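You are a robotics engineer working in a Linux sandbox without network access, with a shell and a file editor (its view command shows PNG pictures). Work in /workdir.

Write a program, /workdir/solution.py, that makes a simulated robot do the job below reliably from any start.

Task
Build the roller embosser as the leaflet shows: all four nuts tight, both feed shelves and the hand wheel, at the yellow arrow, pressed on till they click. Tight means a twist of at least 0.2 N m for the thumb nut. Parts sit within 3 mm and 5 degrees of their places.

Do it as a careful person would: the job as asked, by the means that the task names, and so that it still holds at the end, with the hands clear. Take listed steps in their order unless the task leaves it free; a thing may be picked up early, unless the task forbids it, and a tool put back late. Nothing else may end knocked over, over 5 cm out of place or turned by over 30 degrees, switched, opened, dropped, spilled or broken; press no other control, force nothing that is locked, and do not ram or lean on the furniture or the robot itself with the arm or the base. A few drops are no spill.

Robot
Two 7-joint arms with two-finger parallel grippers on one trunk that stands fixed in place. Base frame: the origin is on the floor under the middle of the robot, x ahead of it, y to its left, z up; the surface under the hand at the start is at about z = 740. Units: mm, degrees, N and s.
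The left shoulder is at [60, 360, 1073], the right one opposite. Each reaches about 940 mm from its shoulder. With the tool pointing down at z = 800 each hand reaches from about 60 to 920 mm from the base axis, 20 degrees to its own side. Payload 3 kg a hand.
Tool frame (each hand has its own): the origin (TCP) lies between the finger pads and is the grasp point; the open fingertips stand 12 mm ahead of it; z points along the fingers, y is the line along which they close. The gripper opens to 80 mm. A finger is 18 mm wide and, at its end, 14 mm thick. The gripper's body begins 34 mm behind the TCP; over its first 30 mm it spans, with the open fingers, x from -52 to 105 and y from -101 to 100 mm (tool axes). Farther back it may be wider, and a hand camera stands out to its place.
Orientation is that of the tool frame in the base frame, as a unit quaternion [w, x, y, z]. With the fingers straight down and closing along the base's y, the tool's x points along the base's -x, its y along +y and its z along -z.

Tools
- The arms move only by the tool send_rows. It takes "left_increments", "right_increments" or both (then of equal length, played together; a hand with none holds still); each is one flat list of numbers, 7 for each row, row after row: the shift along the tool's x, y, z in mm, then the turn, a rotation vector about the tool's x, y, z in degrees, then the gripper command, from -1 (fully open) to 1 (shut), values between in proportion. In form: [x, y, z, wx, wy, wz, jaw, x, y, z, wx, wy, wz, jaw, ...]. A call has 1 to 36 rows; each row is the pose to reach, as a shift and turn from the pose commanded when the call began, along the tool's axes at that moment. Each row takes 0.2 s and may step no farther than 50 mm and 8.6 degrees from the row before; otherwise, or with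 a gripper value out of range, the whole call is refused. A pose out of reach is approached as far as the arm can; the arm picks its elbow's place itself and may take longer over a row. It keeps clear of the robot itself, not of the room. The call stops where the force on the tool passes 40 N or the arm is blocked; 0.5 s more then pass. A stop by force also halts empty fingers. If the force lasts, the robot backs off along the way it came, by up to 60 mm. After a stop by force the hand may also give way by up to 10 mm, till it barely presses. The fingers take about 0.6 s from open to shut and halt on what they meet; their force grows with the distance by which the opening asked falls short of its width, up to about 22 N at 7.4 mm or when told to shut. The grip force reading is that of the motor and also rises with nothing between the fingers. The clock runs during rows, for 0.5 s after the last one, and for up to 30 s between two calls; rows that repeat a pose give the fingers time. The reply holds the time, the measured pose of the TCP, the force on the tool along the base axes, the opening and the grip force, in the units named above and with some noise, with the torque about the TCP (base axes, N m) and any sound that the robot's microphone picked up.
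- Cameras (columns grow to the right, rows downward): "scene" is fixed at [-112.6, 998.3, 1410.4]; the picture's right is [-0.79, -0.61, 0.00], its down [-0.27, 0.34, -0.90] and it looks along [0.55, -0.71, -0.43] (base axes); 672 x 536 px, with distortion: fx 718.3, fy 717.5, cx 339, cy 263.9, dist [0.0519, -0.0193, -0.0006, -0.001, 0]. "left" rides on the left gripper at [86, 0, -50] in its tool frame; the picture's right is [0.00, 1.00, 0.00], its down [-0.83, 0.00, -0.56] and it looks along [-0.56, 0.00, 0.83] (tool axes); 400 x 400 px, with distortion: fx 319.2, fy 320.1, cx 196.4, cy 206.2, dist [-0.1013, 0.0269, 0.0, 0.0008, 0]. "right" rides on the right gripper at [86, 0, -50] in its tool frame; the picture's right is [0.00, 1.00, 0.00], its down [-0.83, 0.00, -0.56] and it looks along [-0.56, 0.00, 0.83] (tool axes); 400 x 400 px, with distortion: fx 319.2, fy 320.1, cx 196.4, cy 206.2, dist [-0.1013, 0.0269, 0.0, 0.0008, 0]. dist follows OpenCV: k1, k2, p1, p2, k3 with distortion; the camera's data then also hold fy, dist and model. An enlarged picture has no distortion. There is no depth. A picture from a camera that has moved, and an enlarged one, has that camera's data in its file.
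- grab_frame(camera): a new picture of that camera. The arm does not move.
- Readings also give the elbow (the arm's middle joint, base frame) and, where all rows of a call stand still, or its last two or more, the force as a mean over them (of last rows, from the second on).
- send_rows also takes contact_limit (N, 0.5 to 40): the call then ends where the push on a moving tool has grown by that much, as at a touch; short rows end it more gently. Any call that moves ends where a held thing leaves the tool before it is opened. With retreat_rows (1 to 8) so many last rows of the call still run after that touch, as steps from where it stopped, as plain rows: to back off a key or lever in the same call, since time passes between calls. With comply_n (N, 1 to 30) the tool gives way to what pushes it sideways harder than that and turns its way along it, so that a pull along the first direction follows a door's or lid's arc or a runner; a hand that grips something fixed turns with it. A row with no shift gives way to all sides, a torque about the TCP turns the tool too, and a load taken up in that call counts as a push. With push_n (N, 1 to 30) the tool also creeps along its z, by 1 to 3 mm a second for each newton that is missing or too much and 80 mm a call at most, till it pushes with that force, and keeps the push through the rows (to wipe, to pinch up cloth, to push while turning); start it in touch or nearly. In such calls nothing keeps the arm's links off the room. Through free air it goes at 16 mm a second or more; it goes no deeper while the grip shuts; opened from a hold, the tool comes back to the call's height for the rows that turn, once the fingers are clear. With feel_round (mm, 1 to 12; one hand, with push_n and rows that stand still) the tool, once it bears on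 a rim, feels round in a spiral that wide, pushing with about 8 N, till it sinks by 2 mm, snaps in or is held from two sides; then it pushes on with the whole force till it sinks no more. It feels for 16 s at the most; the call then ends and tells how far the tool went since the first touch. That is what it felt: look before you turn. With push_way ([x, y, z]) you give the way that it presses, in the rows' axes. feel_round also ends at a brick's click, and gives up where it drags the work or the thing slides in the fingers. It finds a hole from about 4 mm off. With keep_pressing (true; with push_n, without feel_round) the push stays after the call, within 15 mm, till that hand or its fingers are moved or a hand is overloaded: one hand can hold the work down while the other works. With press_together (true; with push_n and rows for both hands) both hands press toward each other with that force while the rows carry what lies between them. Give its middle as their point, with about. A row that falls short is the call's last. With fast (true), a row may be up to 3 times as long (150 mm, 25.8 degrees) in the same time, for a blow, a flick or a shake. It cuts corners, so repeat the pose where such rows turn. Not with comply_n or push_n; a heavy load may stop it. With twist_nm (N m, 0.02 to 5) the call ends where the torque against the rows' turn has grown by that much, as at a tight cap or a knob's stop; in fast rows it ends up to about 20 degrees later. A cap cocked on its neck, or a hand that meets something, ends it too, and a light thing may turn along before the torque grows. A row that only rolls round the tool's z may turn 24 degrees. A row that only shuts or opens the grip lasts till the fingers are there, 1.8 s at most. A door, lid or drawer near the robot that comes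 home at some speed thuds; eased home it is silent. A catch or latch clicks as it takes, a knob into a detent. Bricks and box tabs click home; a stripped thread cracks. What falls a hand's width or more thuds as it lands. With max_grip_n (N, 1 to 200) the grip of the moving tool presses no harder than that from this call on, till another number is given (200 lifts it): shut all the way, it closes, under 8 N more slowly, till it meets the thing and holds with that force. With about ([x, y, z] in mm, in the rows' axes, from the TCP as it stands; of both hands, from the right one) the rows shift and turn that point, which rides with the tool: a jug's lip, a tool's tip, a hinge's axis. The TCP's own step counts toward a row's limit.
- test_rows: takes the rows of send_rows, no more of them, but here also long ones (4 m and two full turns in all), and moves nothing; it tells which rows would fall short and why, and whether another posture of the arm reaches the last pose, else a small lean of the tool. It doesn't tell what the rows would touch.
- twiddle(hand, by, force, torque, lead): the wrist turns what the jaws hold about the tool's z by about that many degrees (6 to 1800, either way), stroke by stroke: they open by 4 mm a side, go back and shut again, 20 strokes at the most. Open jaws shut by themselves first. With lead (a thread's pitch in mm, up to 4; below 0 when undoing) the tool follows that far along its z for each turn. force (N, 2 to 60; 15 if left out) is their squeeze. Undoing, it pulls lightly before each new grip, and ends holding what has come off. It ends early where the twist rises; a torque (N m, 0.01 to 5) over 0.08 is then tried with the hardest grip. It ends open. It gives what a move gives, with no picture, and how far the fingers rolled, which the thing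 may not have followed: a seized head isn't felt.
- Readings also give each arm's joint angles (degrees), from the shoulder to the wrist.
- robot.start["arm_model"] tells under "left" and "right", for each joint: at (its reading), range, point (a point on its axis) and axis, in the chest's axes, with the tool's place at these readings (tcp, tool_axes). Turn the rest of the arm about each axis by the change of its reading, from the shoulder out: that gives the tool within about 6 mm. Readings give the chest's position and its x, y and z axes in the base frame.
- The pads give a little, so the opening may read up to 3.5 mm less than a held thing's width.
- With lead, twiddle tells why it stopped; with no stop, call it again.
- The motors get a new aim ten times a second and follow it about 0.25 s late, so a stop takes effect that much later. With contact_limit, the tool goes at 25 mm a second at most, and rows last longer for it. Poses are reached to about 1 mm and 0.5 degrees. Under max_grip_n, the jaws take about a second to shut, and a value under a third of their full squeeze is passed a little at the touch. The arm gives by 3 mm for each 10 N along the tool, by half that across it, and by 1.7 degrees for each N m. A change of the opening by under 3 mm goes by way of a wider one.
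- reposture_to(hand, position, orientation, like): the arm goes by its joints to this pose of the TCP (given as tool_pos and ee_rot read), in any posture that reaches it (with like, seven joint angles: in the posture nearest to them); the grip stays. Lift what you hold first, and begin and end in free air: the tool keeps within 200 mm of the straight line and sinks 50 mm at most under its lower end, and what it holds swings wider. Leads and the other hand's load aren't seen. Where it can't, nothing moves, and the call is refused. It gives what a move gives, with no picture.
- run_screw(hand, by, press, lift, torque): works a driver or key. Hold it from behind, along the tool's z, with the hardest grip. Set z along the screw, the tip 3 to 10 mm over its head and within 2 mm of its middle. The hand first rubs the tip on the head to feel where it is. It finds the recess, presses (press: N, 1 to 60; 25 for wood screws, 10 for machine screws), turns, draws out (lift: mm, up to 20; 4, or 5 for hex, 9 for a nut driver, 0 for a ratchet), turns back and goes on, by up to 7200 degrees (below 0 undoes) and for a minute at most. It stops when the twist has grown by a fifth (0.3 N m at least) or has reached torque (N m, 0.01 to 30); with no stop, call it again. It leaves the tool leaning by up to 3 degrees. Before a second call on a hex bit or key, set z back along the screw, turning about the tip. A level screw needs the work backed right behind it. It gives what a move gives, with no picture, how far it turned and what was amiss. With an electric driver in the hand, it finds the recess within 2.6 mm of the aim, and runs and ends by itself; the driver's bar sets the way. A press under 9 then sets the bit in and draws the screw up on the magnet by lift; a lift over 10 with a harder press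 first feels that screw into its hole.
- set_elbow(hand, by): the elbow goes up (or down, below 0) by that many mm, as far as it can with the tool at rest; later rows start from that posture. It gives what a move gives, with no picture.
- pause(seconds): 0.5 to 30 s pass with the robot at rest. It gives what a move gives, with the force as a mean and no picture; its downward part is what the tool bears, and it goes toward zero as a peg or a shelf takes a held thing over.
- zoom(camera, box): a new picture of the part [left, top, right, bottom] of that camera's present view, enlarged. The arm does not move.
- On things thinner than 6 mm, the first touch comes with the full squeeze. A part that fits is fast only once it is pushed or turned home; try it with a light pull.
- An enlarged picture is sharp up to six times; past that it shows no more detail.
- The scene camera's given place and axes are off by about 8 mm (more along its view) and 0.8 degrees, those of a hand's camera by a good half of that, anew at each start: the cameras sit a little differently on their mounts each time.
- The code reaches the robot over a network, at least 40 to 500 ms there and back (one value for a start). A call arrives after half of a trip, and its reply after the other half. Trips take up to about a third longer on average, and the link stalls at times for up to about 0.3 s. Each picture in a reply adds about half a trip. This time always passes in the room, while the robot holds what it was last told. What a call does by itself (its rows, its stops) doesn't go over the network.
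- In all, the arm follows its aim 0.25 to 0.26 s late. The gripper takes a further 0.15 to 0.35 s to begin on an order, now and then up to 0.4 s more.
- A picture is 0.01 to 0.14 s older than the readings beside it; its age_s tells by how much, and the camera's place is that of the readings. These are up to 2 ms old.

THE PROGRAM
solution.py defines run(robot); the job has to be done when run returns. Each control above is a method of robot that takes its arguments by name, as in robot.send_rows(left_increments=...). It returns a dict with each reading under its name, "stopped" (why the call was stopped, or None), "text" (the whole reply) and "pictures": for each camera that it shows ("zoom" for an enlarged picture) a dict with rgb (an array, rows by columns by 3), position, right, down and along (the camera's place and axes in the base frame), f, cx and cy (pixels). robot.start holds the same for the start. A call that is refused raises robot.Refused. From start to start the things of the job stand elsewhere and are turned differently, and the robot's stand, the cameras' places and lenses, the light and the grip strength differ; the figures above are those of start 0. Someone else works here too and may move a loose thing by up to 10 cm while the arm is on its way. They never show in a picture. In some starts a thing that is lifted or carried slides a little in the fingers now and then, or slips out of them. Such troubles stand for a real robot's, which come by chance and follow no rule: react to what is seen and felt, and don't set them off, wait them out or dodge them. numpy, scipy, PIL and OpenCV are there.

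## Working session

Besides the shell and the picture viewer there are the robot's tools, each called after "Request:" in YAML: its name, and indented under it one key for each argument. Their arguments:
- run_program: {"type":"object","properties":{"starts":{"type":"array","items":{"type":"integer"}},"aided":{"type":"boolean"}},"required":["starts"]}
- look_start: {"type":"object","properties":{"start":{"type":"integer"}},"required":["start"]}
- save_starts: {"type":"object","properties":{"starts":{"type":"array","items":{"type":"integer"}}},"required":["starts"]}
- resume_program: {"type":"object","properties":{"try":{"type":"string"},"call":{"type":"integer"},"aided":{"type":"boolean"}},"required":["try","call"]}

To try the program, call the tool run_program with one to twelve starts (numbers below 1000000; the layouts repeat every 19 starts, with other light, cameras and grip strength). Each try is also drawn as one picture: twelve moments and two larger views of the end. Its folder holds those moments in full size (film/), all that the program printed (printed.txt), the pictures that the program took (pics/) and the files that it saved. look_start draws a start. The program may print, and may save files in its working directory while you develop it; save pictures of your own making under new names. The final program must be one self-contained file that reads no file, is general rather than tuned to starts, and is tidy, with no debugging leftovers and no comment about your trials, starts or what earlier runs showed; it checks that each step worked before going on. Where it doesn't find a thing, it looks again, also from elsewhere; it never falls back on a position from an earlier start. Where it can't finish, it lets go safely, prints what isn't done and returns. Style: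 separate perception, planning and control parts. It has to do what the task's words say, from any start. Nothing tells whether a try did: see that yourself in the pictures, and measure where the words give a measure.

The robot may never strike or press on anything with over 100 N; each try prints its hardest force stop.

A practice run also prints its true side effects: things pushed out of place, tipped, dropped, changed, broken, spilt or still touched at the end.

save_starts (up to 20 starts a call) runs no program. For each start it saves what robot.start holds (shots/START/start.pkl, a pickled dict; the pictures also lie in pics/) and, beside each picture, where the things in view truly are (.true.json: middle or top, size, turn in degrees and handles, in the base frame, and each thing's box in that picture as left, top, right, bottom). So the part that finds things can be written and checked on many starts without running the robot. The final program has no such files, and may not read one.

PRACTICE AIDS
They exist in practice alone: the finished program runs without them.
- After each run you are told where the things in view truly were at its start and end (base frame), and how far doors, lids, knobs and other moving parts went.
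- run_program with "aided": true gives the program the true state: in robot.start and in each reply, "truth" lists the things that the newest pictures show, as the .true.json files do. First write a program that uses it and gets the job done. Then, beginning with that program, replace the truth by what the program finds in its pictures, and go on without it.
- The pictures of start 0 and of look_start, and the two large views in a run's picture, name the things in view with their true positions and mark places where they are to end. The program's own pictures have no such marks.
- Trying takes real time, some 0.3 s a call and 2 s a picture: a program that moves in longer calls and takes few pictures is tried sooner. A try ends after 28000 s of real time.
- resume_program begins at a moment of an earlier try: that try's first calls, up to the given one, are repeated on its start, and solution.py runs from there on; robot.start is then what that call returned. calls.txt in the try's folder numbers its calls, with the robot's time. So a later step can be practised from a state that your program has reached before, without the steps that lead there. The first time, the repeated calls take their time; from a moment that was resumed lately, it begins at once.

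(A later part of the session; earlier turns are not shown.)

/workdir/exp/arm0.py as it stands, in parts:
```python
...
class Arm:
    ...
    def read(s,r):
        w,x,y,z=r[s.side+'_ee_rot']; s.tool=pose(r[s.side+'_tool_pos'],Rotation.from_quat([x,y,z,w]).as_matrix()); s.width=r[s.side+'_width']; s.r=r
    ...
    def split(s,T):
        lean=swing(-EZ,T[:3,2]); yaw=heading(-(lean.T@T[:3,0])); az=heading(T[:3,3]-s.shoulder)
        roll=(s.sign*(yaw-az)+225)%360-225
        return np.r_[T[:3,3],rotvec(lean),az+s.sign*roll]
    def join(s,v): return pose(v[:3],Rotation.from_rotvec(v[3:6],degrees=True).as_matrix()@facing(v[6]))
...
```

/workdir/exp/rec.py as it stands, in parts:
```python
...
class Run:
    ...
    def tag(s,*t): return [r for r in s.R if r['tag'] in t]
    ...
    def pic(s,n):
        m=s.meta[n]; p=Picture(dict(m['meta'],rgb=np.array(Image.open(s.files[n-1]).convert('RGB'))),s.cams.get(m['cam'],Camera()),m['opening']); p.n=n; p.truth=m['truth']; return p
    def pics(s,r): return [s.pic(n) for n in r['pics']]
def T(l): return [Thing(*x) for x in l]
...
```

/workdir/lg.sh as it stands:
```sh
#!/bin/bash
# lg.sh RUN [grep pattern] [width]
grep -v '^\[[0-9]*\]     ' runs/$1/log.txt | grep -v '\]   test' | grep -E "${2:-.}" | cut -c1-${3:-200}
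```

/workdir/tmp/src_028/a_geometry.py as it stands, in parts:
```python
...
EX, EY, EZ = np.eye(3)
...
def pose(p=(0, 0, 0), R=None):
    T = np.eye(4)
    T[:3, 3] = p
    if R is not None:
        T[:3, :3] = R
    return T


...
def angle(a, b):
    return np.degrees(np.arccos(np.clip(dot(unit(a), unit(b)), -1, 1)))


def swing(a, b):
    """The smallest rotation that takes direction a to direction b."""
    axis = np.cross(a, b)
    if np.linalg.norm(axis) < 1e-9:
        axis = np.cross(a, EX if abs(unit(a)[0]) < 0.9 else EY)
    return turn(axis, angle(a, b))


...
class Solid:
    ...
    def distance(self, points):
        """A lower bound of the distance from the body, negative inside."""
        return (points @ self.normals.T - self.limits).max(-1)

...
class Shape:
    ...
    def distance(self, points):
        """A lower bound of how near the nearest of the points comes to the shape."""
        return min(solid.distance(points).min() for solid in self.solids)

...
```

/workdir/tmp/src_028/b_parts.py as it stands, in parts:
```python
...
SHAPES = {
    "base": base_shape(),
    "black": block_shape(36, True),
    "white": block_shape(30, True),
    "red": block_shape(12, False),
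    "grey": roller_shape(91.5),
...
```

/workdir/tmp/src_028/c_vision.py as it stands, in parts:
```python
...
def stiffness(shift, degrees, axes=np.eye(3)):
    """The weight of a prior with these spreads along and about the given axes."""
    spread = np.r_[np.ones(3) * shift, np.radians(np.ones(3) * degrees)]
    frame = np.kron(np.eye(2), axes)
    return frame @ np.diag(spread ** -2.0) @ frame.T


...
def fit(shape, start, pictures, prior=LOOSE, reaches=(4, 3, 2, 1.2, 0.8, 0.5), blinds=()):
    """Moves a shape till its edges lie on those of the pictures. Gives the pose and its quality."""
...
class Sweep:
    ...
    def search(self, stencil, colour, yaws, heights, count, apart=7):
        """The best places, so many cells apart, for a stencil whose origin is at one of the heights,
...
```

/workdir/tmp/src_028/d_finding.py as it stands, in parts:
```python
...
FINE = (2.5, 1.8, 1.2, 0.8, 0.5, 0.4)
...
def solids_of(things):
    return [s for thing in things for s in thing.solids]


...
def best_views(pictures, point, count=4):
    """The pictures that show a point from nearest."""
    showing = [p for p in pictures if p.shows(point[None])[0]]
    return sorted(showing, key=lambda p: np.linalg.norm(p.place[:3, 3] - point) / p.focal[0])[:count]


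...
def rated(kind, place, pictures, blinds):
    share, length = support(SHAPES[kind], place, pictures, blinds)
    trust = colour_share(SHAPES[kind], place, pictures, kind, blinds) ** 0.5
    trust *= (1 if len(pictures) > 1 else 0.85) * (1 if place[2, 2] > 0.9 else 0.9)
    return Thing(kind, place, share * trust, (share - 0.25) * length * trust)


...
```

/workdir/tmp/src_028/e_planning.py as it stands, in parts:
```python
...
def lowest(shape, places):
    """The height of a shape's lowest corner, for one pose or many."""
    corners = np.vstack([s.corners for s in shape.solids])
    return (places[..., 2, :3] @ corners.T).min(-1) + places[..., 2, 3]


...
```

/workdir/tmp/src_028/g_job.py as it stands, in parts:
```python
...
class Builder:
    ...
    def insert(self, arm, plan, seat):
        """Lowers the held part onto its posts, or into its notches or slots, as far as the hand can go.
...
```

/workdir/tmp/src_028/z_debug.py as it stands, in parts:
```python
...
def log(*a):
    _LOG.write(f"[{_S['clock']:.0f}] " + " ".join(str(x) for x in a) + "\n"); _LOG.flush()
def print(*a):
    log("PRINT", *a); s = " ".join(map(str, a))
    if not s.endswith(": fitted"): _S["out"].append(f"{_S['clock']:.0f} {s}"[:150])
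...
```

```bash
cd /workdir; cat raw.sh; for s in 47 59 71; do grep -n "STOP" runs/028_start$s/log.txt | grep -v "changed\|twist at the wrist\|torque" | cut -c1-260; done; echo; ./raw.sh 028_start69 2279 2340 200
```

```text
#!/bin/bash
# raw.sh RUN FROM TO [width] : raw log without settles/joints/tests
awk -F'[][]' -v a=$2 -v b=$3 '$2>=a && $2<=b' runs/$1/log.txt | grep -v '\]   test' | grep -vE 'send . 1  .* j +$' | sed -E "s/ j \[[^]]*\]//; s/'contact_limit'/cl/; s/'comply_n'/co/; s/^\[([0-9]+)\] +/\1 /; s/, /,/g" | cut -c1-${4:-170}
545:[938]     send l 21  [477.6, 293.9, 892.3] F [-1.0, -0.9, 0.4] w 0.1  j [-1, -2, 10, 152, 0, 29, 21] STOP row 9: the held thing left the tool 
591:[1027]     send l 21  [531.5, 248.4, 774.9] F [-0.9, 0.4, 1.5] w 0.0  j [6, 24, 5, 138, -8, 16, 38] STOP row 2: the held thing left the tool 
654:[1142]     send l 36 {'push_n': 5, 'feel_round': 1.5} [441.7, -79.8, 845.9] F [-0.7, 0.8, -0.2] w 19.7  j [18, 29, 30, 119, -25, 37, -113] STOP row 22: it sank and bears again, or is held from two sides the left tool went since the first touch: [-1.3, -0.3
1128:[2538]     send r 5  [405.6, -84.0, 860.4] F [-0.5, 0.4, 0.4] w 24.7  j [12, 6, 25, 148, -6, 25, -25] STOP row 4: passed its limit at 40 N (the readings are from after the stop) 
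309:[682]     send l 36 {'push_n': 5, 'feel_round': 1.5} [489.2, 79.5, 817.2] F [0.6, 0.3, -0.2] w 19.9  j [17, 21, 14, 134, -12, 25, 42] STOP row 36: it sank and bears again, or is held from two sides the left tool went since the first touch: [-1.1, -0.9, -50
655:[1301]     send r 36 {'push_n': 5, 'feel_round': 1.5} [489.4, -0.4, 859.2] F [0.4, 0.0, -0.8] w 14.2  j [14, 23, 25, 124, -17, 35, -37] STOP row 16: it sank and bears again, or is held from two sides the right tool went since the first touch: [-0.1, -0.2, 
1063:[2723]     send r 5  [463.1, 76.3, 859.4] F [-1.8, 0.9, -0.5] w 24.2  j [13, 30, 34, 116, -26, 40, -31] STOP row 3: passed its limit at 40 N (the readings are from after the stop) 
480:[848]     send r 36 {'push_n': 8, 'feel_round': 4} [437.8, -96.6, 818.8] F [0.4, 0.0, 0.4] w 5.0  j [27, 15, 6, 144, -5, 20, 38] STOP row 36: it sank and bears again, or is held from two sides the right tool went since the first touch: [1.4, 0.2, -5.5]
601:[1035]     send r 36 {'push_n': 5, 'feel_round': 1.5} [491.7, -51.1, 859.2] F [1.6, -0.8, -3.2] w 13.7  j [11, 18, 23, 131, -11, 31, -47] STOP row 34: it sank and bears again, or is held from two sides the right tool went since the first touch: [-1.7, -2.1
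635:[1085]     send r 12  [437.6, 176.3, 894.8] F [0.7, -1.4, 0.6] w 0.1  j [28, 35, 30, 101, -21, 50, -33] STOP row 7: the held thing left the tool 
993:[2399]     send r 5  [462.1, -130.8, 858.7] F [-0.7, 0.9, 0.1] w 24.7  j [11, 9, 16, 144, -5, 26, 34] STOP row 5: passed its limit at 40 N (the readings are from after the stop) 

2279 BASE [116] True 0.31 [0.0,0.0,0.0][0.0,0.0,0.0] [565.1,-50.8,739.5] y-96.5 t0.0 TRUE[566.0,-49.0,800.0] y-96.0 t0
2279 SEAT nut [116] 0.69 [-2.0,-0.5,1.4][0.2,0.7,0.0] [599.7,27.7,852.7] y-96.5 t0.8 TRUE[601.0,28.0,852.0] y78.0 t0
2284 send r 17  [399.2,-599.6,1080.0] F [0.0,0.0,-0.3] w 42.0   
2285 repo r 0  [400.1,-600.1,1080.2] F [-0.4,-0.2,-0.2] w 42.0   
2291 send r 19  [548.6,32.1,890.2] F [0.2,-0.2,-0.6] w 42.0   
2294 send r 6 {cl: 8} [548.9,31.4,859.2] F [0.1,0.9,-0.2] w 42.0   
2306 twid r 0 {'by': 360,'force': 20,'torque': 0.1,'lead': 2} [547.9,32.4,859.0] F [0.0,-0.3,0.4] w 37.7 g0.1 T0.02 STOP the twist at the wrist rose to the torque asked for fingers rolled: 2.0 | strok
2310 send r 10  [548.8,31.8,859.7] F [0.7,0.2,-0.3] w 41.6   
2314 send r 5  [546.8,34.2,859.3] F [-3.8,5.3,1.2] w 25.8   
2319 send r 15  [548.5,31.2,859.4] F [0.1,-0.5,0.3] w 42.6   
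2323 send r 5  [546.2,34.7,859.3] F [-4.0,6.7,0.1] w 25.7   
2329 send r 15  [548.4,31.2,859.2] F [-0.4,0.6,0.3] w 42.4   
2333 send r 5  [544.7,33.8,858.6] F [-1.0,-0.7,0.0] w 0.0  STOP row 5: the held thing left the tool 
2335 send r 3  [544.7,33.9,858.5] F [0.5,0.3,-0.4] w 24.0   
2336 PRINT thumb nut: it slipped out of the fingers
```

```bash
cd /workdir; cat > tmp/tilt.py <<'E'
import re,glob,numpy as np,collections
D=collections.defaultdict(list)
for f in sorted(glob.glob('runs/02[4568]_*/log.txt')):
    for l in open(f):
        m=re.search(r'AGAIN (\w+) \S+ \[.*?\] ([\d.]+) \[(.*?)\] y\S+ t([\d.]+) .*TRUE\[(.*?)\] y\S+ t(\d+)',l)
        if m:
            p=np.array(eval(m[3])); q=np.array(eval(m[5])); t=float(m[4]); T=int(m[6])
            if np.linalg.norm((p-q)[:2])<12: D[m[1]].append((min(t,180-t),min(T,180-T),p[2]-q[2]))
for k,v in D.items():
    v=np.array(v); flat=v[v[:,1]==0]
    print(k,len(v),'flat',len(flat),'tilt est',np.percentile(flat[:,0],[50,90,100]).round(1) if len(flat) else '', 'dz',np.percentile(flat[:,2],[0,10,50,90,100]).round(1) if len(flat) else '', 'true tilts',sorted(collections.Counter(v[:,1].astype(int).tolist()).items()))
E
python tmp/tilt.py
```

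```text
black 89 flat 84 tilt est [0.4 1.  2.4] dz [-1.3 -1.1 -0.7 -0.3  0.8] true tilts [(0, 84), (8, 2), (10, 3)]
grey 38 flat 0 tilt est  dz  true tilts [(90, 38)]
white 122 flat 116 tilt est [0.4 2.3 2.6] dz [-0.8 -0.4  0.1  0.6  1.2] true tilts [(0, 116), (6, 2), (90, 4)]
pink 35 flat 0 tilt est  dz  true tilts [(90, 35)]
shelf 75 flat 47 tilt est [0.4 0.6 1. ] dz [-1.9 -1.3 -1.  -0.7 -0.5] true tilts [(0, 47), (5, 26), (15, 2)]
red 92 flat 88 tilt est [1.  3.5 5.4] dz [-1.9 -1.1 -0.7 -0.1  0.4] true tilts [(0, 88), (10, 2), (31, 2)]
bridge 35 flat 28 tilt est [0.3 0.4 0.5] dz [-11.7 -11.4 -11.1 -10.9 -10.5] true tilts [(0, 28), (4, 2), (5, 4), (8, 1)]
nut 196 flat 148 tilt est [1.2 2.2 6.2] dz [-5.8 -0.7 -0.2  0.2  0.7] true tilts [(0, 148), (10, 2), (45, 1), (47, 1), (48, 3), (50, 1), (54, 1), (55, 1), (56, 2), (90, 36)]
```

```bash
cd /workdir; awk -F'[][]' '$2>=2291 && $2<=2336' runs/028_start69/log.txt | cut -c1-190; echo; awk -F'[][]' '$2>=2515 && $2<=2545' runs/028_start47/log.txt | cut -c1-190; grep -c . runs/028_start69/calls.txt; grep -n "twiddle" runs/028_start69/calls.txt | tail -8 | cut -c1-200
```

```text
[2291]     send r 19  [548.6, 32.1, 890.2] F [0.2, -0.2, -0.6] w 42.0  j [15, 28, 25, 109, -17, 44, -9]  
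[2292]     send r 1  [548.4, 32.1, 890.2] F [0.5, 0.3, -1.2] w 42.0  j   
[2294]     send r 6 {'contact_limit': 8} [548.9, 31.4, 859.2] F [0.1, 0.9, -0.2] w 42.0  j [16, 32, 23, 109, -19, 41, -9]  
[2295]     send r 1  [548.9, 31.4, 859.3] F [0.2, -0.9, 0.4] w 42.0  j   
[2306]     twid r 0 {'by': 360, 'force': 20, 'torque': 0.1, 'lead': 2} [547.9, 32.4, 859.0] F [0.0, -0.3, 0.4] w 37.7 g0.1 T0.02 j [17, 31, 22, 110, -17, 41, -1] STOP the twist at the wrist 
[2307]     send r 1  [547.9, 32.4, 859.0] F [-0.4, -0.2, 0.3] w 41.6  j   
[2310]     send r 10  [548.8, 31.8, 859.7] F [0.7, 0.2, -0.3] w 41.6  j [8, 34, 32, 109, -26, 44, -54]  
[2311]     send r 1  [548.8, 31.8, 859.8] F [0.3, 0.1, -0.2] w 41.6  j   
[2312]     send r 1  [549.1, 32.1, 859.9] F [-1.0, -0.7, 1.7] w 25.2  j   
[2314]     send r 5  [546.8, 34.2, 859.3] F [-3.8, 5.3, 1.2] w 25.8  j [25, 30, 14, 110, -10, 40, 36]  
[2316]     send r 1  [546.8, 34.2, 859.3] F [0.5, 0.3, -0.3] w 42.6  j   
[2319]     send r 15  [548.5, 31.2, 859.4] F [0.1, -0.5, 0.3] w 42.6  j [8, 34, 31, 109, -25, 43, -55]  
[2320]     send r 1  [548.5, 31.3, 859.5] F [-0.7, 0.1, -0.3] w 42.6  j   
[2322]     send r 1  [549.3, 31.6, 859.9] F [2.2, 0.4, 0.8] w 25.3  j   
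[2323]     send r 5  [546.2, 34.7, 859.3] F [-4.0, 6.7, 0.1] w 25.7  j [26, 30, 13, 110, -10, 40, 35]  
[2325]     send r 1  [546.3, 34.6, 859.3] F [0.2, -0.6, 0.3] w 42.4  j   
[2329]     send r 15  [548.4, 31.2, 859.2] F [-0.4, 0.6, 0.3] w 42.4  j [9, 34, 30, 109, -24, 43, -55]  
[2329]     send r 1  [548.4, 31.3, 859.3] F [0.7, -0.3, 0.7] w 42.4  j   
[2331]     send r 1  [549.3, 31.7, 859.5] F [2.6, 1.2, 0.5] w 25.1  j   
[2333]     send r 5  [544.7, 33.8, 858.6] F [-1.0, -0.7, 0.0] w 0.0  j [27, 30, 12, 110, -9, 40, 35] STOP row 5: the held thing left the tool 
[2335]     send r 3  [544.7, 33.9, 858.5] F [0.5, 0.3, -0.4] w 24.0  j [27, 30, 12, 110, -9, 40, 35]  
[2336]     send r 1  [544.7, 33.9, 858.5] F [-0.2, 0.5, 0.7] w 41.9  j   
[2336] PRINT thumb nut: it slipped out of the fingers

[2519]     twid r 0 {'by': 360, 'force': 20, 'torque': 0.1, 'lead': 2} [407.4, -83.7, 858.3] F [0.1, 0.1, -0.5] w 39.7 g0.1 T0.0 j [15, 7, 22, 148, -6, 25, 17] STOP the twist at the wrist ro
[2521]     send r 1  [407.4, -83.7, 858.3] F [0.6, 0.8, 0.1] w 41.9  j   
[2525]     send r 13  [406.8, -83.3, 859.0] F [-0.2, 0.2, 0.5] w 41.9  j [6, 7, 30, 148, -8, 25, -65]  
[2525]     send r 1  [406.7, -83.1, 859.3] F [-0.3, 0.2, -0.7] w 41.9  j   
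[2526]     send r 1  [406.7, -83.1, 859.3] F [0.2, -0.7, -0.4] w 41.9  j   
[2528]     send r 1  [406.4, -83.2, 859.3] F [-2.1, -0.8, 0.4] w 24.4  j   
[2529]     send r 5  [408.0, -84.5, 859.5] F [0.4, -0.4, 0.3] w 24.8  j [17, 6, 20, 148, -5, 25, 32]  
[2530]     send r 1  [406.9, -84.7, 859.5] F [0.6, -0.7, -0.9] w 42.3  j   
[2534]     send r 15  [407.4, -84.1, 860.3] F [1.1, -0.1, 0.5] w 42.3  j [7, 7, 29, 148, -8, 25, -66]  
[2535]     send r 1  [407.5, -84.1, 860.3] F [0.3, 0.2, -0.2] w 42.3  j   
[2537]     send r 1  [405.0, -84.7, 860.7] F [-7.0, -2.1, 3.3] w 24.3  j   
[2538]     send r 5  [405.6, -84.0, 860.4] F [-0.5, 0.4, 0.4] w 24.7  j [12, 6, 25, 148, -6, 25, -25] STOP row 4: passed its limit at 40 N (the readings are from after the stop) 
[2539]     send r 1  [405.6, -84.1, 860.4] F [1.2, -0.5, -0.4] w 41.7  j   
[2542]     send r 8  [407.5, -83.8, 858.4] F [0.4, -0.6, -0.6] w 41.7  j [7, 7, 29, 148, -8, 25, -65]  
[2542]     send r 1  [407.5, -83.8, 858.4] F [0.5, 0.4, 0.4] w 41.7  j   
[2544]     send r 1  [405.1, -84.7, 858.3] F [-5.3, -1.8, 1.1] w 24.8  j   
[2545]     send r 5  [407.7, -85.0, 859.0] F [4.1, -5.6, 0.0] w 24.1  j [18, 6, 18, 148, -5, 25, 31]  
1159
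841:841 1918.4 s twiddle
844:844 1933.0 s twiddle
860:860 1967.6 s twiddle
902:902 2043.7 s twiddle
957:957 2154.4 s twiddle
1000:1000 2233.0 s twiddle
1039:1039 2306.2 s twiddle
1083:1083 2394.5 s twiddle
```

```bash
cd /workdir; cat exp/audit3.py; cat tmp/dn3.py; ls exp tmp | tr '\n' ' '; ./lg.sh 024_start35 'AUDIT|X ' 200 | head -40
```

```text
_S["nut"] = 0
def _wrench(self, arm, tool):
    n = _S["nut"]; _S["nut"] += 1
    def yaw():
        tr = self.robot.grab_frame(camera=arm.side)["truth"]
        m = [t for t in tr if "nut" in t["name"] and np.linalg.norm(np.array(t["centre"]) - tool[:3, 3]) < 25]; b = [t for t in tr if "embosser" in t["name"]]
        return (int(m[0]["yaw"]) if m else None, int(b[0]["yaw"]) if b else None, [int(c) for c in m[0]["centre"][:2]] if m else None)
    sign = 1
    def ready(back):
        arm.grip(42); arm.arrive(tool @ pose(R=turn(EZ, -back)))
    def A():
        ready(0)
        r = self.robot.twiddle(hand=arm.side, by=120, force=60, torque=0.6, lead=1.25); arm._read(r); arm.aim, arm.opening = arm.tool, max(arm.width, 39.0)
        return (r["stopped"] or "")[:60], re.findall(r"rolled: \S+", r["text"])
    def rows(step, count, **o):
        ready(step * count / 2); arm.grip(0); a, w = arm.aim, arm.width
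        r = self.robot.send_rows(**arm._rows([a @ pose(R=turn(EZ, step * k)) for k in range(1, count + 1)]), **o); arm._read(r)
        arm.aim = arm.tool if arm.stopped else a @ pose(R=turn(EZ, step * count))
        return round(gap(a, arm.tool)[1]), w, arm.width, r[arm.side + "_grip_force"], r[arm.side + "_torque"][2], r1(arm.force), (arm.stopped or "")[:60]
    def B(): return rows(20, 5)
    def C(): return rows(50, 2, fast=True)
    def D(): return rows(2, 30)
    def E():
        ready(30); arm.grip(0); out = []
        for k in range(10):
            a = arm.aim @ pose(R=turn(EZ, 6)); r = self.robot.send_rows(**arm._rows([a])); arm._read(r); arm.aim = a
            out.append((r[arm.side + "_torque"][2], arm.width))
        return out
    log("X", n, "start", yaw())
    for f in ((A, A, B, C, D), (B, B, C, D, E), (C, C, D, A, B), (D, E, A, B, C))[n % 4]:
        try: out = f()
        except (Setback, self.robot.Refused) as e: out = repr(e)
        arm.grip(42); log("X", n, f.__name__, yaw(), out)
Builder.wrench = _wrench
import re,glob,sys,numpy as np
for f in sorted(sum((glob.glob(f'runs/{p}_*/log.txt') for p in sys.argv[1:]),[])):
    nuts=[]; g=[]
    for l in open(f):
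        m=re.search(r'\] (HELD|SEAT) nut.*TRUE\[([^\]]*)\] y(\S+)',l)
        if m:
            p=np.array(eval(m[2])); y=float(m[3])
            if m[1]=='HELD': nuts=[n for n in nuts if np.linalg.norm(n['p'][:2]-p[:2])>20]; nuts.append(dict(p=p,y=y,d=[]))
            elif nuts: n=min(nuts,key=lambda n:np.linalg.norm(n['p'][:2]-p[:2])); n['d'].append(int((n['y']-y+180)%360-180))
        m=re.search(r'\] X (\d+) (\w+) (\(.*?\]\))',l)
        if m:
            y,b,p=eval(m[3]); n=min(nuts,key=lambda n:np.linalg.norm(n['p'][:2]-p)); n['d'].append('%s%d'%(m[2][0],(n['y']-y+180)%360-180))
            if m[2] in 'BCD':
                try: g.append(eval(l[m.end():])[3])
                except Exception: pass
    print(f.split('/')[1],np.median(g) if g else '',' | '.join(' '.join(map(str,n['d'])) for n in nuts))
exp: arm0.py audit.py audit2.py audit3.py colstat.py data.py ed.py fit0.py lib0.py lib1.py m1.py m2.py m3.py m4.py m_base.py m_chk.py m_leaf.py m_parts.py m_parts2.py nutx.py q.py rec.py sheet.py short.py smoke.py smoke2.py t_15.py t_b.py t_cal.py t_det.py t_err.py t_errlib.py t_held.py t_held2.py t_inset.py t_loc.py t_loc2.py t_plan.py t_plan2.py t_v.py topview.py tw.py  tmp: M8.pkl a.png allT.pkl b56.py b57.py dn.py dn2.py dn3.py e1.py e2.py e3.py e4.py e5.py e6.py edge.py held.pkl hist.py leaf0.png leaf1.png leaf2.png log.txt mc.py mc1.txt mc2.txt mem.txt nutdata.pkl nutfit.py nutfit2.py nutsel.py nutsel0.pkl nutsel1.pkl nutsel2.py nutset.pkl nutset.py o.png r1.txt r2.txt rec.pkl ring.py s.png s1.png s2.png sc0.png sc12.png sc18.png sc6.png scene0.pkl scene14.pkl scene2.pkl scene6.pkl slips.py src_019 src_023 src_024 src_025 src_026 src_028 t1.py t10.py t11.py t12.py t2.py t3.py t4.py t47.py t47b.py t47c.py t48.py t48b.py t5.py t6.py t7.py t8.py t9.py tilt.py tin.py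 tshove.py v.png v1.py [2063] X 0 start (74, 103, [514, 19])
[2077] X 0 A (58, 103, [514, 19]) ('', ['rolled: 120.0'])
[2092] X 0 A (58, 103, [514, 20]) ('', ['rolled: 120.0'])
[2104] X 0 B (57, 103, [513, 20]) (100, 25.1, 25.4, 24.0, 0.01, [1.7, 1.1, 0.6], '')
[2112] X 0 C (57, 103, [513, 20]) Refused('row 1 steps farther than a row can; nothing moved')
[2124] X 0 D (56, 103, [513, 20]) (60, 24.9, 23.9, 24.4, 0.28, [-1.1, -0.5, 0.4], '')
[2161] X 1 start (-111, 103, [563, 32])
[2170] X 1 B (-128, 103, [563, 32]) (100, 25.6, 25.6, 23.7, -0.04, [-0.6, 3.4, 0.2], '')
[2179] X 1 B (-129, 103, [563, 33]) (100, 24.8, 25.2, 24.3, 0.04, [-1.6, 3.4, 1.0], '')
[2187] X 1 C (-129, 104, [563, 33]) Refused('row 1 steps farther than a row can; nothing moved')
[2200] X 1 D (-129, 104, [563, 33]) (60, 25.1, 23.7, 24.1, -0.11, [-0.6, 3.6, 0.0], '')
[2215] X 1 E (-130, 103, [563, 33]) [(-0.08, 25.2), (-0.14, 24.3), (0.29, 23.6), (0.23, 24.5), (0.26, 24.9), (0.15, 25.4), (0.03, 25.3), (0.0, 25.3), (-0.05, 24.7), (-0.12, 23.7)]
[2252] X 2 start (115, 103, [550, -135])
[2260] X 2 C (114, 103, [550, -135]) Refused('row 1 steps farther than a row can; nothing moved')
[2265] X 2 C (114, 103, [550, -135]) Refused('row 1 steps farther than a row can; nothing moved')
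[2278] X 2 D (104, 103, [550, -135]) (60, 25.3, 25.3, 24.2, 0.09, [0.1, 0.9, 0.2], '')
[2291] X 2 A (102, 103, [549, -135]) ('', ['rolled: 120.0'])
[2302] X 2 B (100, 103, [548, -136]) (100, 24.7, 24.2, 23.6, -0.25, [-0.8, 0.5, -0.2], '')
[2337] X 3 start (145, 103, [599, -124])
[2351] X 3 D (137, 103, [599, -124]) (60, 24.5, 25.5, 23.9, 0.21, [-1.2, 1.8, -0.2], '')
[2365] X 3 E (136, 103, [599, -124]) [(0.2, 24.5), (0.27, 24.9), (0.08, 25.4), (0.13, 25.6), (-0.03, 25.0), (0.0, 25.0), (-0.13, 24.2), (0.35, 23.8), (0.32, 24.6), (0.14, 24.9)]
[2379] X 3 A (135, 103, [599, -124]) ('', ['rolled: 120.0'])
[2391] X 3 B (133, 103, [599, -125]) (100, 25.5, 25.0, 24.4, -0.05, [0.9, -3.1, 0.1], '')
[2400] X 3 C (133, 103, [599, -125]) Refused('row 1 steps farther than a row can; nothing moved')
```

```bash
cd /workdir; python tmp/dn3.py 024; echo; python tmp/dn3.py 026; cat > tmp/walk.py <<'E'
import re,glob,sys,numpy as np
# per tightening: TCP excursions at stroke ends, closing offsets, base drift
for f in sorted(sum((glob.glob(f'runs/{p}_*/log.txt') for p in sys.argv[1:]),[])):
    L=open(f).read().split('\n'); out=[]
    i0=max([i for i,l in enumerate(L) if 'thumb nut: fitted' in l] or [len(L)])
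    bases=[(eval(m[1])[:2],float(m[2])) for l in L[i0-3:] if (m:=re.search(r'BASE.*TRUE(\[.*?\]) y(\S+)',l))]
    P=lambda l: np.array(eval(re.search(r'(\[[-\d., ]+\]) F',l)[1]))
    for i in range(i0,len(L)):
        if re.search(r'send . 5  ',L[i]) and re.search(r'w 2[3-6]\.',L[i-1]):
            j=eval(re.search(r'j (\[.*?\])',L[i])[1])
            out.append('%.1f/%.1f%s'%(np.linalg.norm((P(L[i-1])-P(L[i-2]))[:2]),np.linalg.norm((P(L[i])-P(L[i-2]))[:2]),'!' if 'STOP' in L[i] else ''))
    if bases: print(f.split('/')[1],'drift %.0f mm %.0f deg'%(np.linalg.norm(np.subtract(bases[-1][0],bases[0][0])),bases[-1][1]-bases[0][1]),' '.join(out))
E
python tmp/walk.py 026 028
```

```text
024_start17 40.8 -1 s9 A35 A36 B36 C36 D37 37 | 6 s15 D36 E37 A38 B38 C38 38 | 9 s19 B37 B38 C38 D39 E40 40 | 10 s8 C8 C8 D33 A34 B35 35
024_start23 23.0 3 s21 D35 E36 A36 B38 C38 38 | 10 s17 C17 C17 D31 A32 B36 36 | 4 s15 A26 A27 B29 C29 D31 31 | 7 s21 B35 B35 C35 D35 E41 41 41
024_start28 24.0 2 s6 A27 A29 B29 C29 D29 29 | 0 s18 C18 C18 D23 A27 B29 29 | 4 s16 B31 B33 C33 D33 E34 34 | 5 s12 D28 E29 A30 B31 C31 31
024_start30 43.1 3 3 3 3 3 3 3 3 3 3 3 3 3 3 3 s16 D37 E38 A39 B39 C39 39 | 4 4 4 4 s12 A38 A38 B39 C39 D39 39 | 5 s15 C14 C14 D32 A34 B34 34 | 9 s21 B41 B41 C41 D42 E43 43
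024_start33 22.9 8 s20 D31 E32 A33 B36 C35 35 | -3 s0 C0 C0 D18 A19 B20 20 | 0 s5 A27 A29 B29 C29 D30 30 | 6 s17 B30 B32 C31 D32 E34 34
024_start34 41.9 4 s15 B39 B40 C40 D41 E42 42 | 11 s15 A36 A37 B38 C38 D39 39 | 19 s25 D46 E48 A49 B50 C50 50 | 10 s15 C15 C15 D36 A37 B38 38
024_start35 24.1 1 s11 B28 B29 C29 D29 E30 30 | -2 s9 C10 C10 D20 A22 B24 24 | 7 s18 D26 E27 A28 B30 C30 30 | 5 s7 A23 A23 B24 C24 D25 25
024_start36 40.9 5 s15 D38 E39 A39 B40 C39 39 | -1 s5 A33 A36 B36 C36 D37 37 | 7 s13 B39 B40 C40 D41 E41 41 | 9 s4 C4 C4 D36 A37 B38 38
024_start37 36.8 1 s16 B37 B37 C37 D38 E39 39 | 9 s17 A33 A34 B35 C35 D36 36 | 5 s19 D35 E36 A37 B37 C37 37 | 7 s13 C13 C13 D33 A34 B35 35

026_start39  0 34 | 7 33 | 3 34 | 5 30
026_start42  0 45 | 2 29 | 8 31 | 23 54
026_start44  6 44 | 8 42 | 5 47 | 11 43
026_start47  
026_start48  0 40 | 12 38 | 7 40 | 7 37
026_start49  3 46 | 4 40 | 13 44 | 29 57
026_start51  4 32 | 7 33 | 2 33 | 6 36
026_start53  -2 24 | 8 34 | 8 31 | 8 30
026_start56  3 37 | 5 35 | 3 36 | 7 38
026_start39 drift 3 mm -1 deg 0.1/1.2 0.9/1.0 0.4/1.1 0.7/2.3 0.5/1.1 0.5/0.8 0.3/0.9 0.5/1.6 0.2/1.1 0.2/1.0 0.1/1.1 1.3/0.2
026_start42 drift 9 mm -9 deg 0.2/1.3 0.1/1.5 0.6/2.6 1.8/3.1 0.9/1.6 1.0/1.1 2.7/3.7 2.0/2.8 1.4/0.8 0.0/1.7 0.0/1.1 1.6/3.1 0.6/3.6! 0.1/5.7 3.1/6.6! 0.8/0.8 0.3/1.2 0.4/2.4 0.2/2.7
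026_start44 drift 3 mm -2 deg 0.4/0.2 0.2/0.9 0.9/0.9 0.1/0.9 0.2/0.9 0.8/1.5 0.1/0.1 1.2/1.6!
026_start48 drift 2 mm -1 deg 0.2/0.7 0.3/1.6! 0.1/1.5 0.2/1.0 0.4/0.8 0.2/0.4 1.0/0.3 0.4/0.8
026_start49 drift 2 mm -1 deg 1.7/1.2 1.3/2.8 0.8/0.6 1.0/0.4! 1.2/0.0 0.2/0.4 0.5/0.1 0.9/0.8
026_start51 drift 2 mm -2 deg 0.9/0.6 0.2/1.5 0.4/1.9 0.2/1.7 0.3/1.0 0.3/0.9 0.3/1.5 0.9/1.4 0.1/0.4 1.4/1.2 2.9/3.1! 2.6/2.2 0.1/1.0 1.0/2.4 1.6/2.9 1.8/2.6
026_start53 drift 6 mm -1 deg 0.1/0.6 1.1/0.5 2.0/0.6 2.1/0.6 0.0/1.1 1.1/0.7 0.2/1.6 1.0/1.8 0.3/0.7 0.2/0.2 0.4/1.0 1.8/1.6 0.3/0.4 0.4/0.5 0.2/0.7 0.4/0.4 0.6/0.7 0.2/1.2 0.9/2.3 1.0/1.6
026_start56 drift 1 mm -1 deg 0.0/0.6 0.2/1.1 0.1/0.4 0.0/0.4 0.2/0.1 0.3/0.7 0.2/0.7 0.9/0.7
028_start47 drift 4 mm -3 deg 0.8/1.3 0.7/0.4 0.0/2.2 0.1/0.8 0.4/1.8 1.3/1.6 1.8/3.0 1.6/3.0 0.3/1.9 2.6/1.9! 2.6/1.2 2.5/3.8 2.4/3.6 1.2/2.3 0.9/2.5 0.5/2.0 0.4/1.4 0.1/1.7 0.4/2.8 0.4/3.3
028_start57 drift 3 mm -1 deg 0.1/1.8 1.3/1.5 0.2/1.0 1.2/0.9 1.8/2.5 2.4/3.2 0.1/0.9 0.6/1.3 1.4/1.5 0.9/2.3 0.3/1.3 0.4/1.3
028_start59 drift 3 mm -3 deg 0.3/1.2 0.1/1.6 0.9/2.3 0.9/2.7 0.0/0.4 0.9/1.4 1.8/1.1 3.0/1.4 0.4/1.2 0.2/1.2 0.1/2.2 0.5/2.7 0.1/1.7 0.2/1.3! 0.9/1.3 0.2/3.4
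028_start60 drift 1 mm 0 deg 0.2/1.1 0.2/1.0 0.2/0.3 0.1/1.7 0.3/2.3 1.2/1.7 0.9/1.2 0.4/1.5
028_start62 drift 2 mm -2 deg 0.6/0.8 0.1/1.7 0.1/0.6 0.0/1.0 0.3/1.3 0.5/1.3 0.1/0.5 0.3/0.4
028_start64 drift 2 mm -1 deg 0.6/0.4 0.8/0.7 0.9/0.4 1.2/1.7 0.6/1.5 0.2/1.9 0.9/0.3 0.7/1.3
028_start65 drift 2 mm -1 deg 0.9/1.1 1.0/1.1 1.0/0.7 2.5/0.4 0.7/0.5 0.2/1.6 0.6/1.4 0.8/1.7 0.2/2.6 0.5/1.9 1.0/4.2 0.5/4.4
028_start69 drift 7 mm -15 deg 0.2/2.2 1.0/3.5 1.7/3.6 1.1/5.2 0.1/1.8 1.2/2.2 2.8/3.2 2.5/5.1 0.1/1.4 1.8/1.6 2.0/3.3 2.9/3.4 0.0/0.1 0.1/1.1 0.7/1.9 0.6/2.0 0.4/3.1 0.9/4.1 1.0/4.5! 0.4/0.8 0.1/1.3 0.1/2.1 0.7/2.2
028_start71 drift 2 mm -2 deg 0.3/1.6 0.5/2.8 0.4/0.3! 0.9/0.9 0.2/0.5 0.4/0.8 0.1/0.7 0.2/0.8
```

```bash
cd /workdir; cat > tmp/lev.py <<'E'
import sys; sys.path.insert(0,'/workdir/exp')
from rec import *
import os
out=[]
for d in sorted(glob.glob('runs/02[4568]_*')):
    try: r=Run(os.path.basename(d))
    except Exception: continue
    for a in r.tag('again'):
        if a['kind'] in('red','white','black') and a['place'] is not None:
            place=a['place']; up=max(np.vstack([np.eye(3),-np.eye(3)]),key=lambda u:u@place[2,:3]); tilt=angle(up,place[2,:3])
            if not 1.5<tilt<12: continue
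            ps=r.pics(a); tr=[t for p in ps for t in p.truth if t['name'].startswith(a['kind']) and 'block' in t['name'] and np.linalg.norm(np.array(t['centre'])-place[:3,3])<12]
            if not tr: continue
            others=T(a['others']); bl=[s for s in solids_of(others) if s.distance(place[:3,3])<120]; ps=best_views(ps,place[:3,3])
            g=pose(place[:3,3],swing(place[:3,:3]@up,EZ)@place[:3,:3])
            L=fit(SHAPES[a['kind']],g,ps,stiffness(2,(0.05,0.05,3)),FINE,bl)[0]
            s0,s1=rated(a['kind'],place,ps,bl).score,rated(a['kind'],L,ps,bl).score
            print(os.path.basename(d),a['kind'],'true',tr[0].get('tilt'),'est %.1f'%tilt,'free %.2f level %.2f d %.2f'%(s0,s1,s1-s0),'bottom %.1f -> %.1f'%(lowest(SHAPES[a['kind']],place),lowest(SHAPES[a['kind']],L)))
    Run.pic.cache_clear()
E
timeout 560 python tmp/lev.py | sort -k4,4n -k12,12n | cut -c1-120
```

```text
028_start65 red true 0 est 4.9 free 0.78 level 0.74 d -0.04 bottom 737.6 -> 739.1
028_start65 red true 0 est 5.3 free 0.79 level 0.74 d -0.04 bottom 737.2 -> 738.9
025_start38 red true 0 est 2.9 free 0.85 level 0.83 d -0.03 bottom 738.8 -> 739.3
025_start47 white true 0 est 2.6 free 0.65 level 0.62 d -0.03 bottom 738.8 -> 739.5
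026_start47 white true 0 est 2.2 free 0.67 level 0.63 d -0.03 bottom 739.6 -> 740.1
026_start47 white true 0 est 2.4 free 0.63 level 0.60 d -0.03 bottom 739.3 -> 739.8
026_start47 white true 0 est 2.4 free 0.65 level 0.61 d -0.03 bottom 739.5 -> 740.0
026_start47 white true 0 est 2.4 free 0.65 level 0.63 d -0.03 bottom 739.9 -> 740.4
026_start47 white true 0 est 2.4 free 0.66 level 0.63 d -0.03 bottom 739.4 -> 740.0
026_start47 white true 0 est 2.5 free 0.66 level 0.62 d -0.03 bottom 739.7 -> 740.3
026_start47 white true 0 est 2.5 free 0.66 level 0.63 d -0.03 bottom 739.4 -> 740.0
026_start47 white true 0 est 2.6 free 0.63 level 0.61 d -0.03 bottom 739.5 -> 740.1
028_start59 red true 0 est 3.4 free 0.87 level 0.85 d -0.03 bottom 739.6 -> 740.5
028_start65 red true 0 est 4.8 free 0.77 level 0.75 d -0.03 bottom 738.1 -> 739.5
028_start65 red true 0 est 5.1 free 0.78 level 0.75 d -0.03 bottom 738.6 -> 740.1
028_start65 red true 0 est 5.4 free 0.79 level 0.76 d -0.03 bottom 737.9 -> 739.4
025_start45 red true 0 est 3.8 free 0.86 level 0.84 d -0.02 bottom 738.7 -> 739.3
026_start47 white true 0 est 2.1 free 0.63 level 0.62 d -0.02 bottom 739.6 -> 740.0
026_start47 white true 0 est 2.3 free 0.62 level 0.59 d -0.02 bottom 739.4 -> 740.1
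026_start47 white true 0 est 2.5 free 0.65 level 0.63 d -0.02 bottom 739.6 -> 740.1
026_start47 white true 0 est 2.5 free 0.65 level 0.63 d -0.02 bottom 739.6 -> 740.1
026_start47 white true 0 est 2.5 free 0.66 level 0.64 d -0.02 bottom 739.4 -> 740.0
026_start47 white true 0 est 2.6 free 0.63 level 0.61 d -0.02 bottom 739.5 -> 740.1
028_start64 red true 0 est 2.6 free 0.90 level 0.88 d -0.02 bottom 739.0 -> 739.6
028_start65 red true 0 est 3.6 free 0.79 level 0.77 d -0.02 bottom 738.3 -> 739.5
028_start65 red true 0 est 5.0 free 0.78 level 0.75 d -0.02 bottom 737.8 -> 739.4
024_start28 white true 0 est 1.5 free 0.71 level 0.70 d -0.01 bottom 739.4 -> 739.6
024_start34 red true 0 est 2.2 free 0.79 level 0.77 d -0.01 bottom 738.4 -> 739.1
025_start38 black true 0 est 2.4 free 0.62 level 0.62 d -0.01 bottom 738.4 -> 739.3
025_start40 red true 0 est 3.1 free 0.87 level 0.86 d -0.01 bottom 739.5 -> 740.0
025_start41 red true 0 est 1.5 free 0.83 level 0.82 d -0.01 bottom 747.1 -> 747.5
025_start46 red true 0 est 3.4 free 0.78 level 0.78 d -0.01 bottom 739.4 -> 740.4
028_start47 white true 0 est 1.8 free 0.70 level 0.68 d -0.01 bottom 739.7 -> 740.2
028_start57 black true 0 est 1.6 free 0.63 level 0.62 d -0.01 bottom 738.8 -> 739.6
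028_start65 red true 0 est 3.9 free 0.75 level 0.73 d -0.01 bottom 737.6 -> 739.2
024_start36 red true 0 est 1.7 free 0.81 level 0.80 d -0.00 bottom 746.4 -> 746.8
026_start42 red true 0 est 1.6 free 0.81 level 0.81 d -0.00 bottom 747.2 -> 747.8
026_start47 red true 0 est 1.7 free 0.87 level 0.87 d 0.00 bottom 739.5 -> 739.9
026_start48 red true 0 est 1.7 free 0.88 level 0.88 d -0.00 bottom 738.9 -> 739.2
028_start59 red true 0 est 1.9 free 0.87 level 0.86 d -0.00 bottom 739.9 -> 740.4
028_start71 red true 0 est 1.5 free 0.90 level 0.90 d -0.00 bottom 739.3 -> 739.6
024_start28 red true 0 est 2.6 free 0.83 level 0.84 d 0.01 bottom 738.8 -> 739.4
028_start65 red true 0 est 2.0 free 0.77 level 0.78 d 0.01 bottom 739.6 -> 739.7
025_start41 white true 0 est 1.9 free 0.71 level 0.75 d 0.05 bottom 739.9 -> 740.4
026_start48 white true 6 est 6.4 free 0.79 level 0.53 d -0.26 bottom 739.8 -> 742.9
025_start48 white true 6 est 6.4 free 0.79 level 0.54 d -0.25 bottom 740.0 -> 742.8
026_start56 black true 8 est 8.2 free 0.68 level 0.35 d -0.33 bottom 740.1 -> 745.9
024_start37 black true 8 est 7.8 free 0.66 level 0.37 d -0.30 bottom 739.8 -> 744.8
025_start40 black true 10 est 10.4 free 0.77 level 0.31 d -0.47 bottom 739.0 -> 743.6
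028_start59 black true 10 est 10.3 free 0.69 level 0.31 d -0.39 bottom 739.6 -> 744.0
026_start56 red true 10 est 9.7 free 0.83 level 0.48 d -0.35 bottom 739.1 -> 744.7
026_start51 black true 10 est 9.4 free 0.69 level 0.39 d -0.30 bottom 739.4 -> 741.9
024_start37 red true 10 est 9.1 free 0.81 level 0.56 d -0.26 bottom 740.1 -> 747.4
024_start33 white true 90 est 1.5 free 0.71 level 0.70 d -0.01 bottom 739.2 -> 739.9
028_start65 red true 180 est 1.7 free 0.73 level 0.72 d -0.01 bottom 738.8 -> 739.3
```

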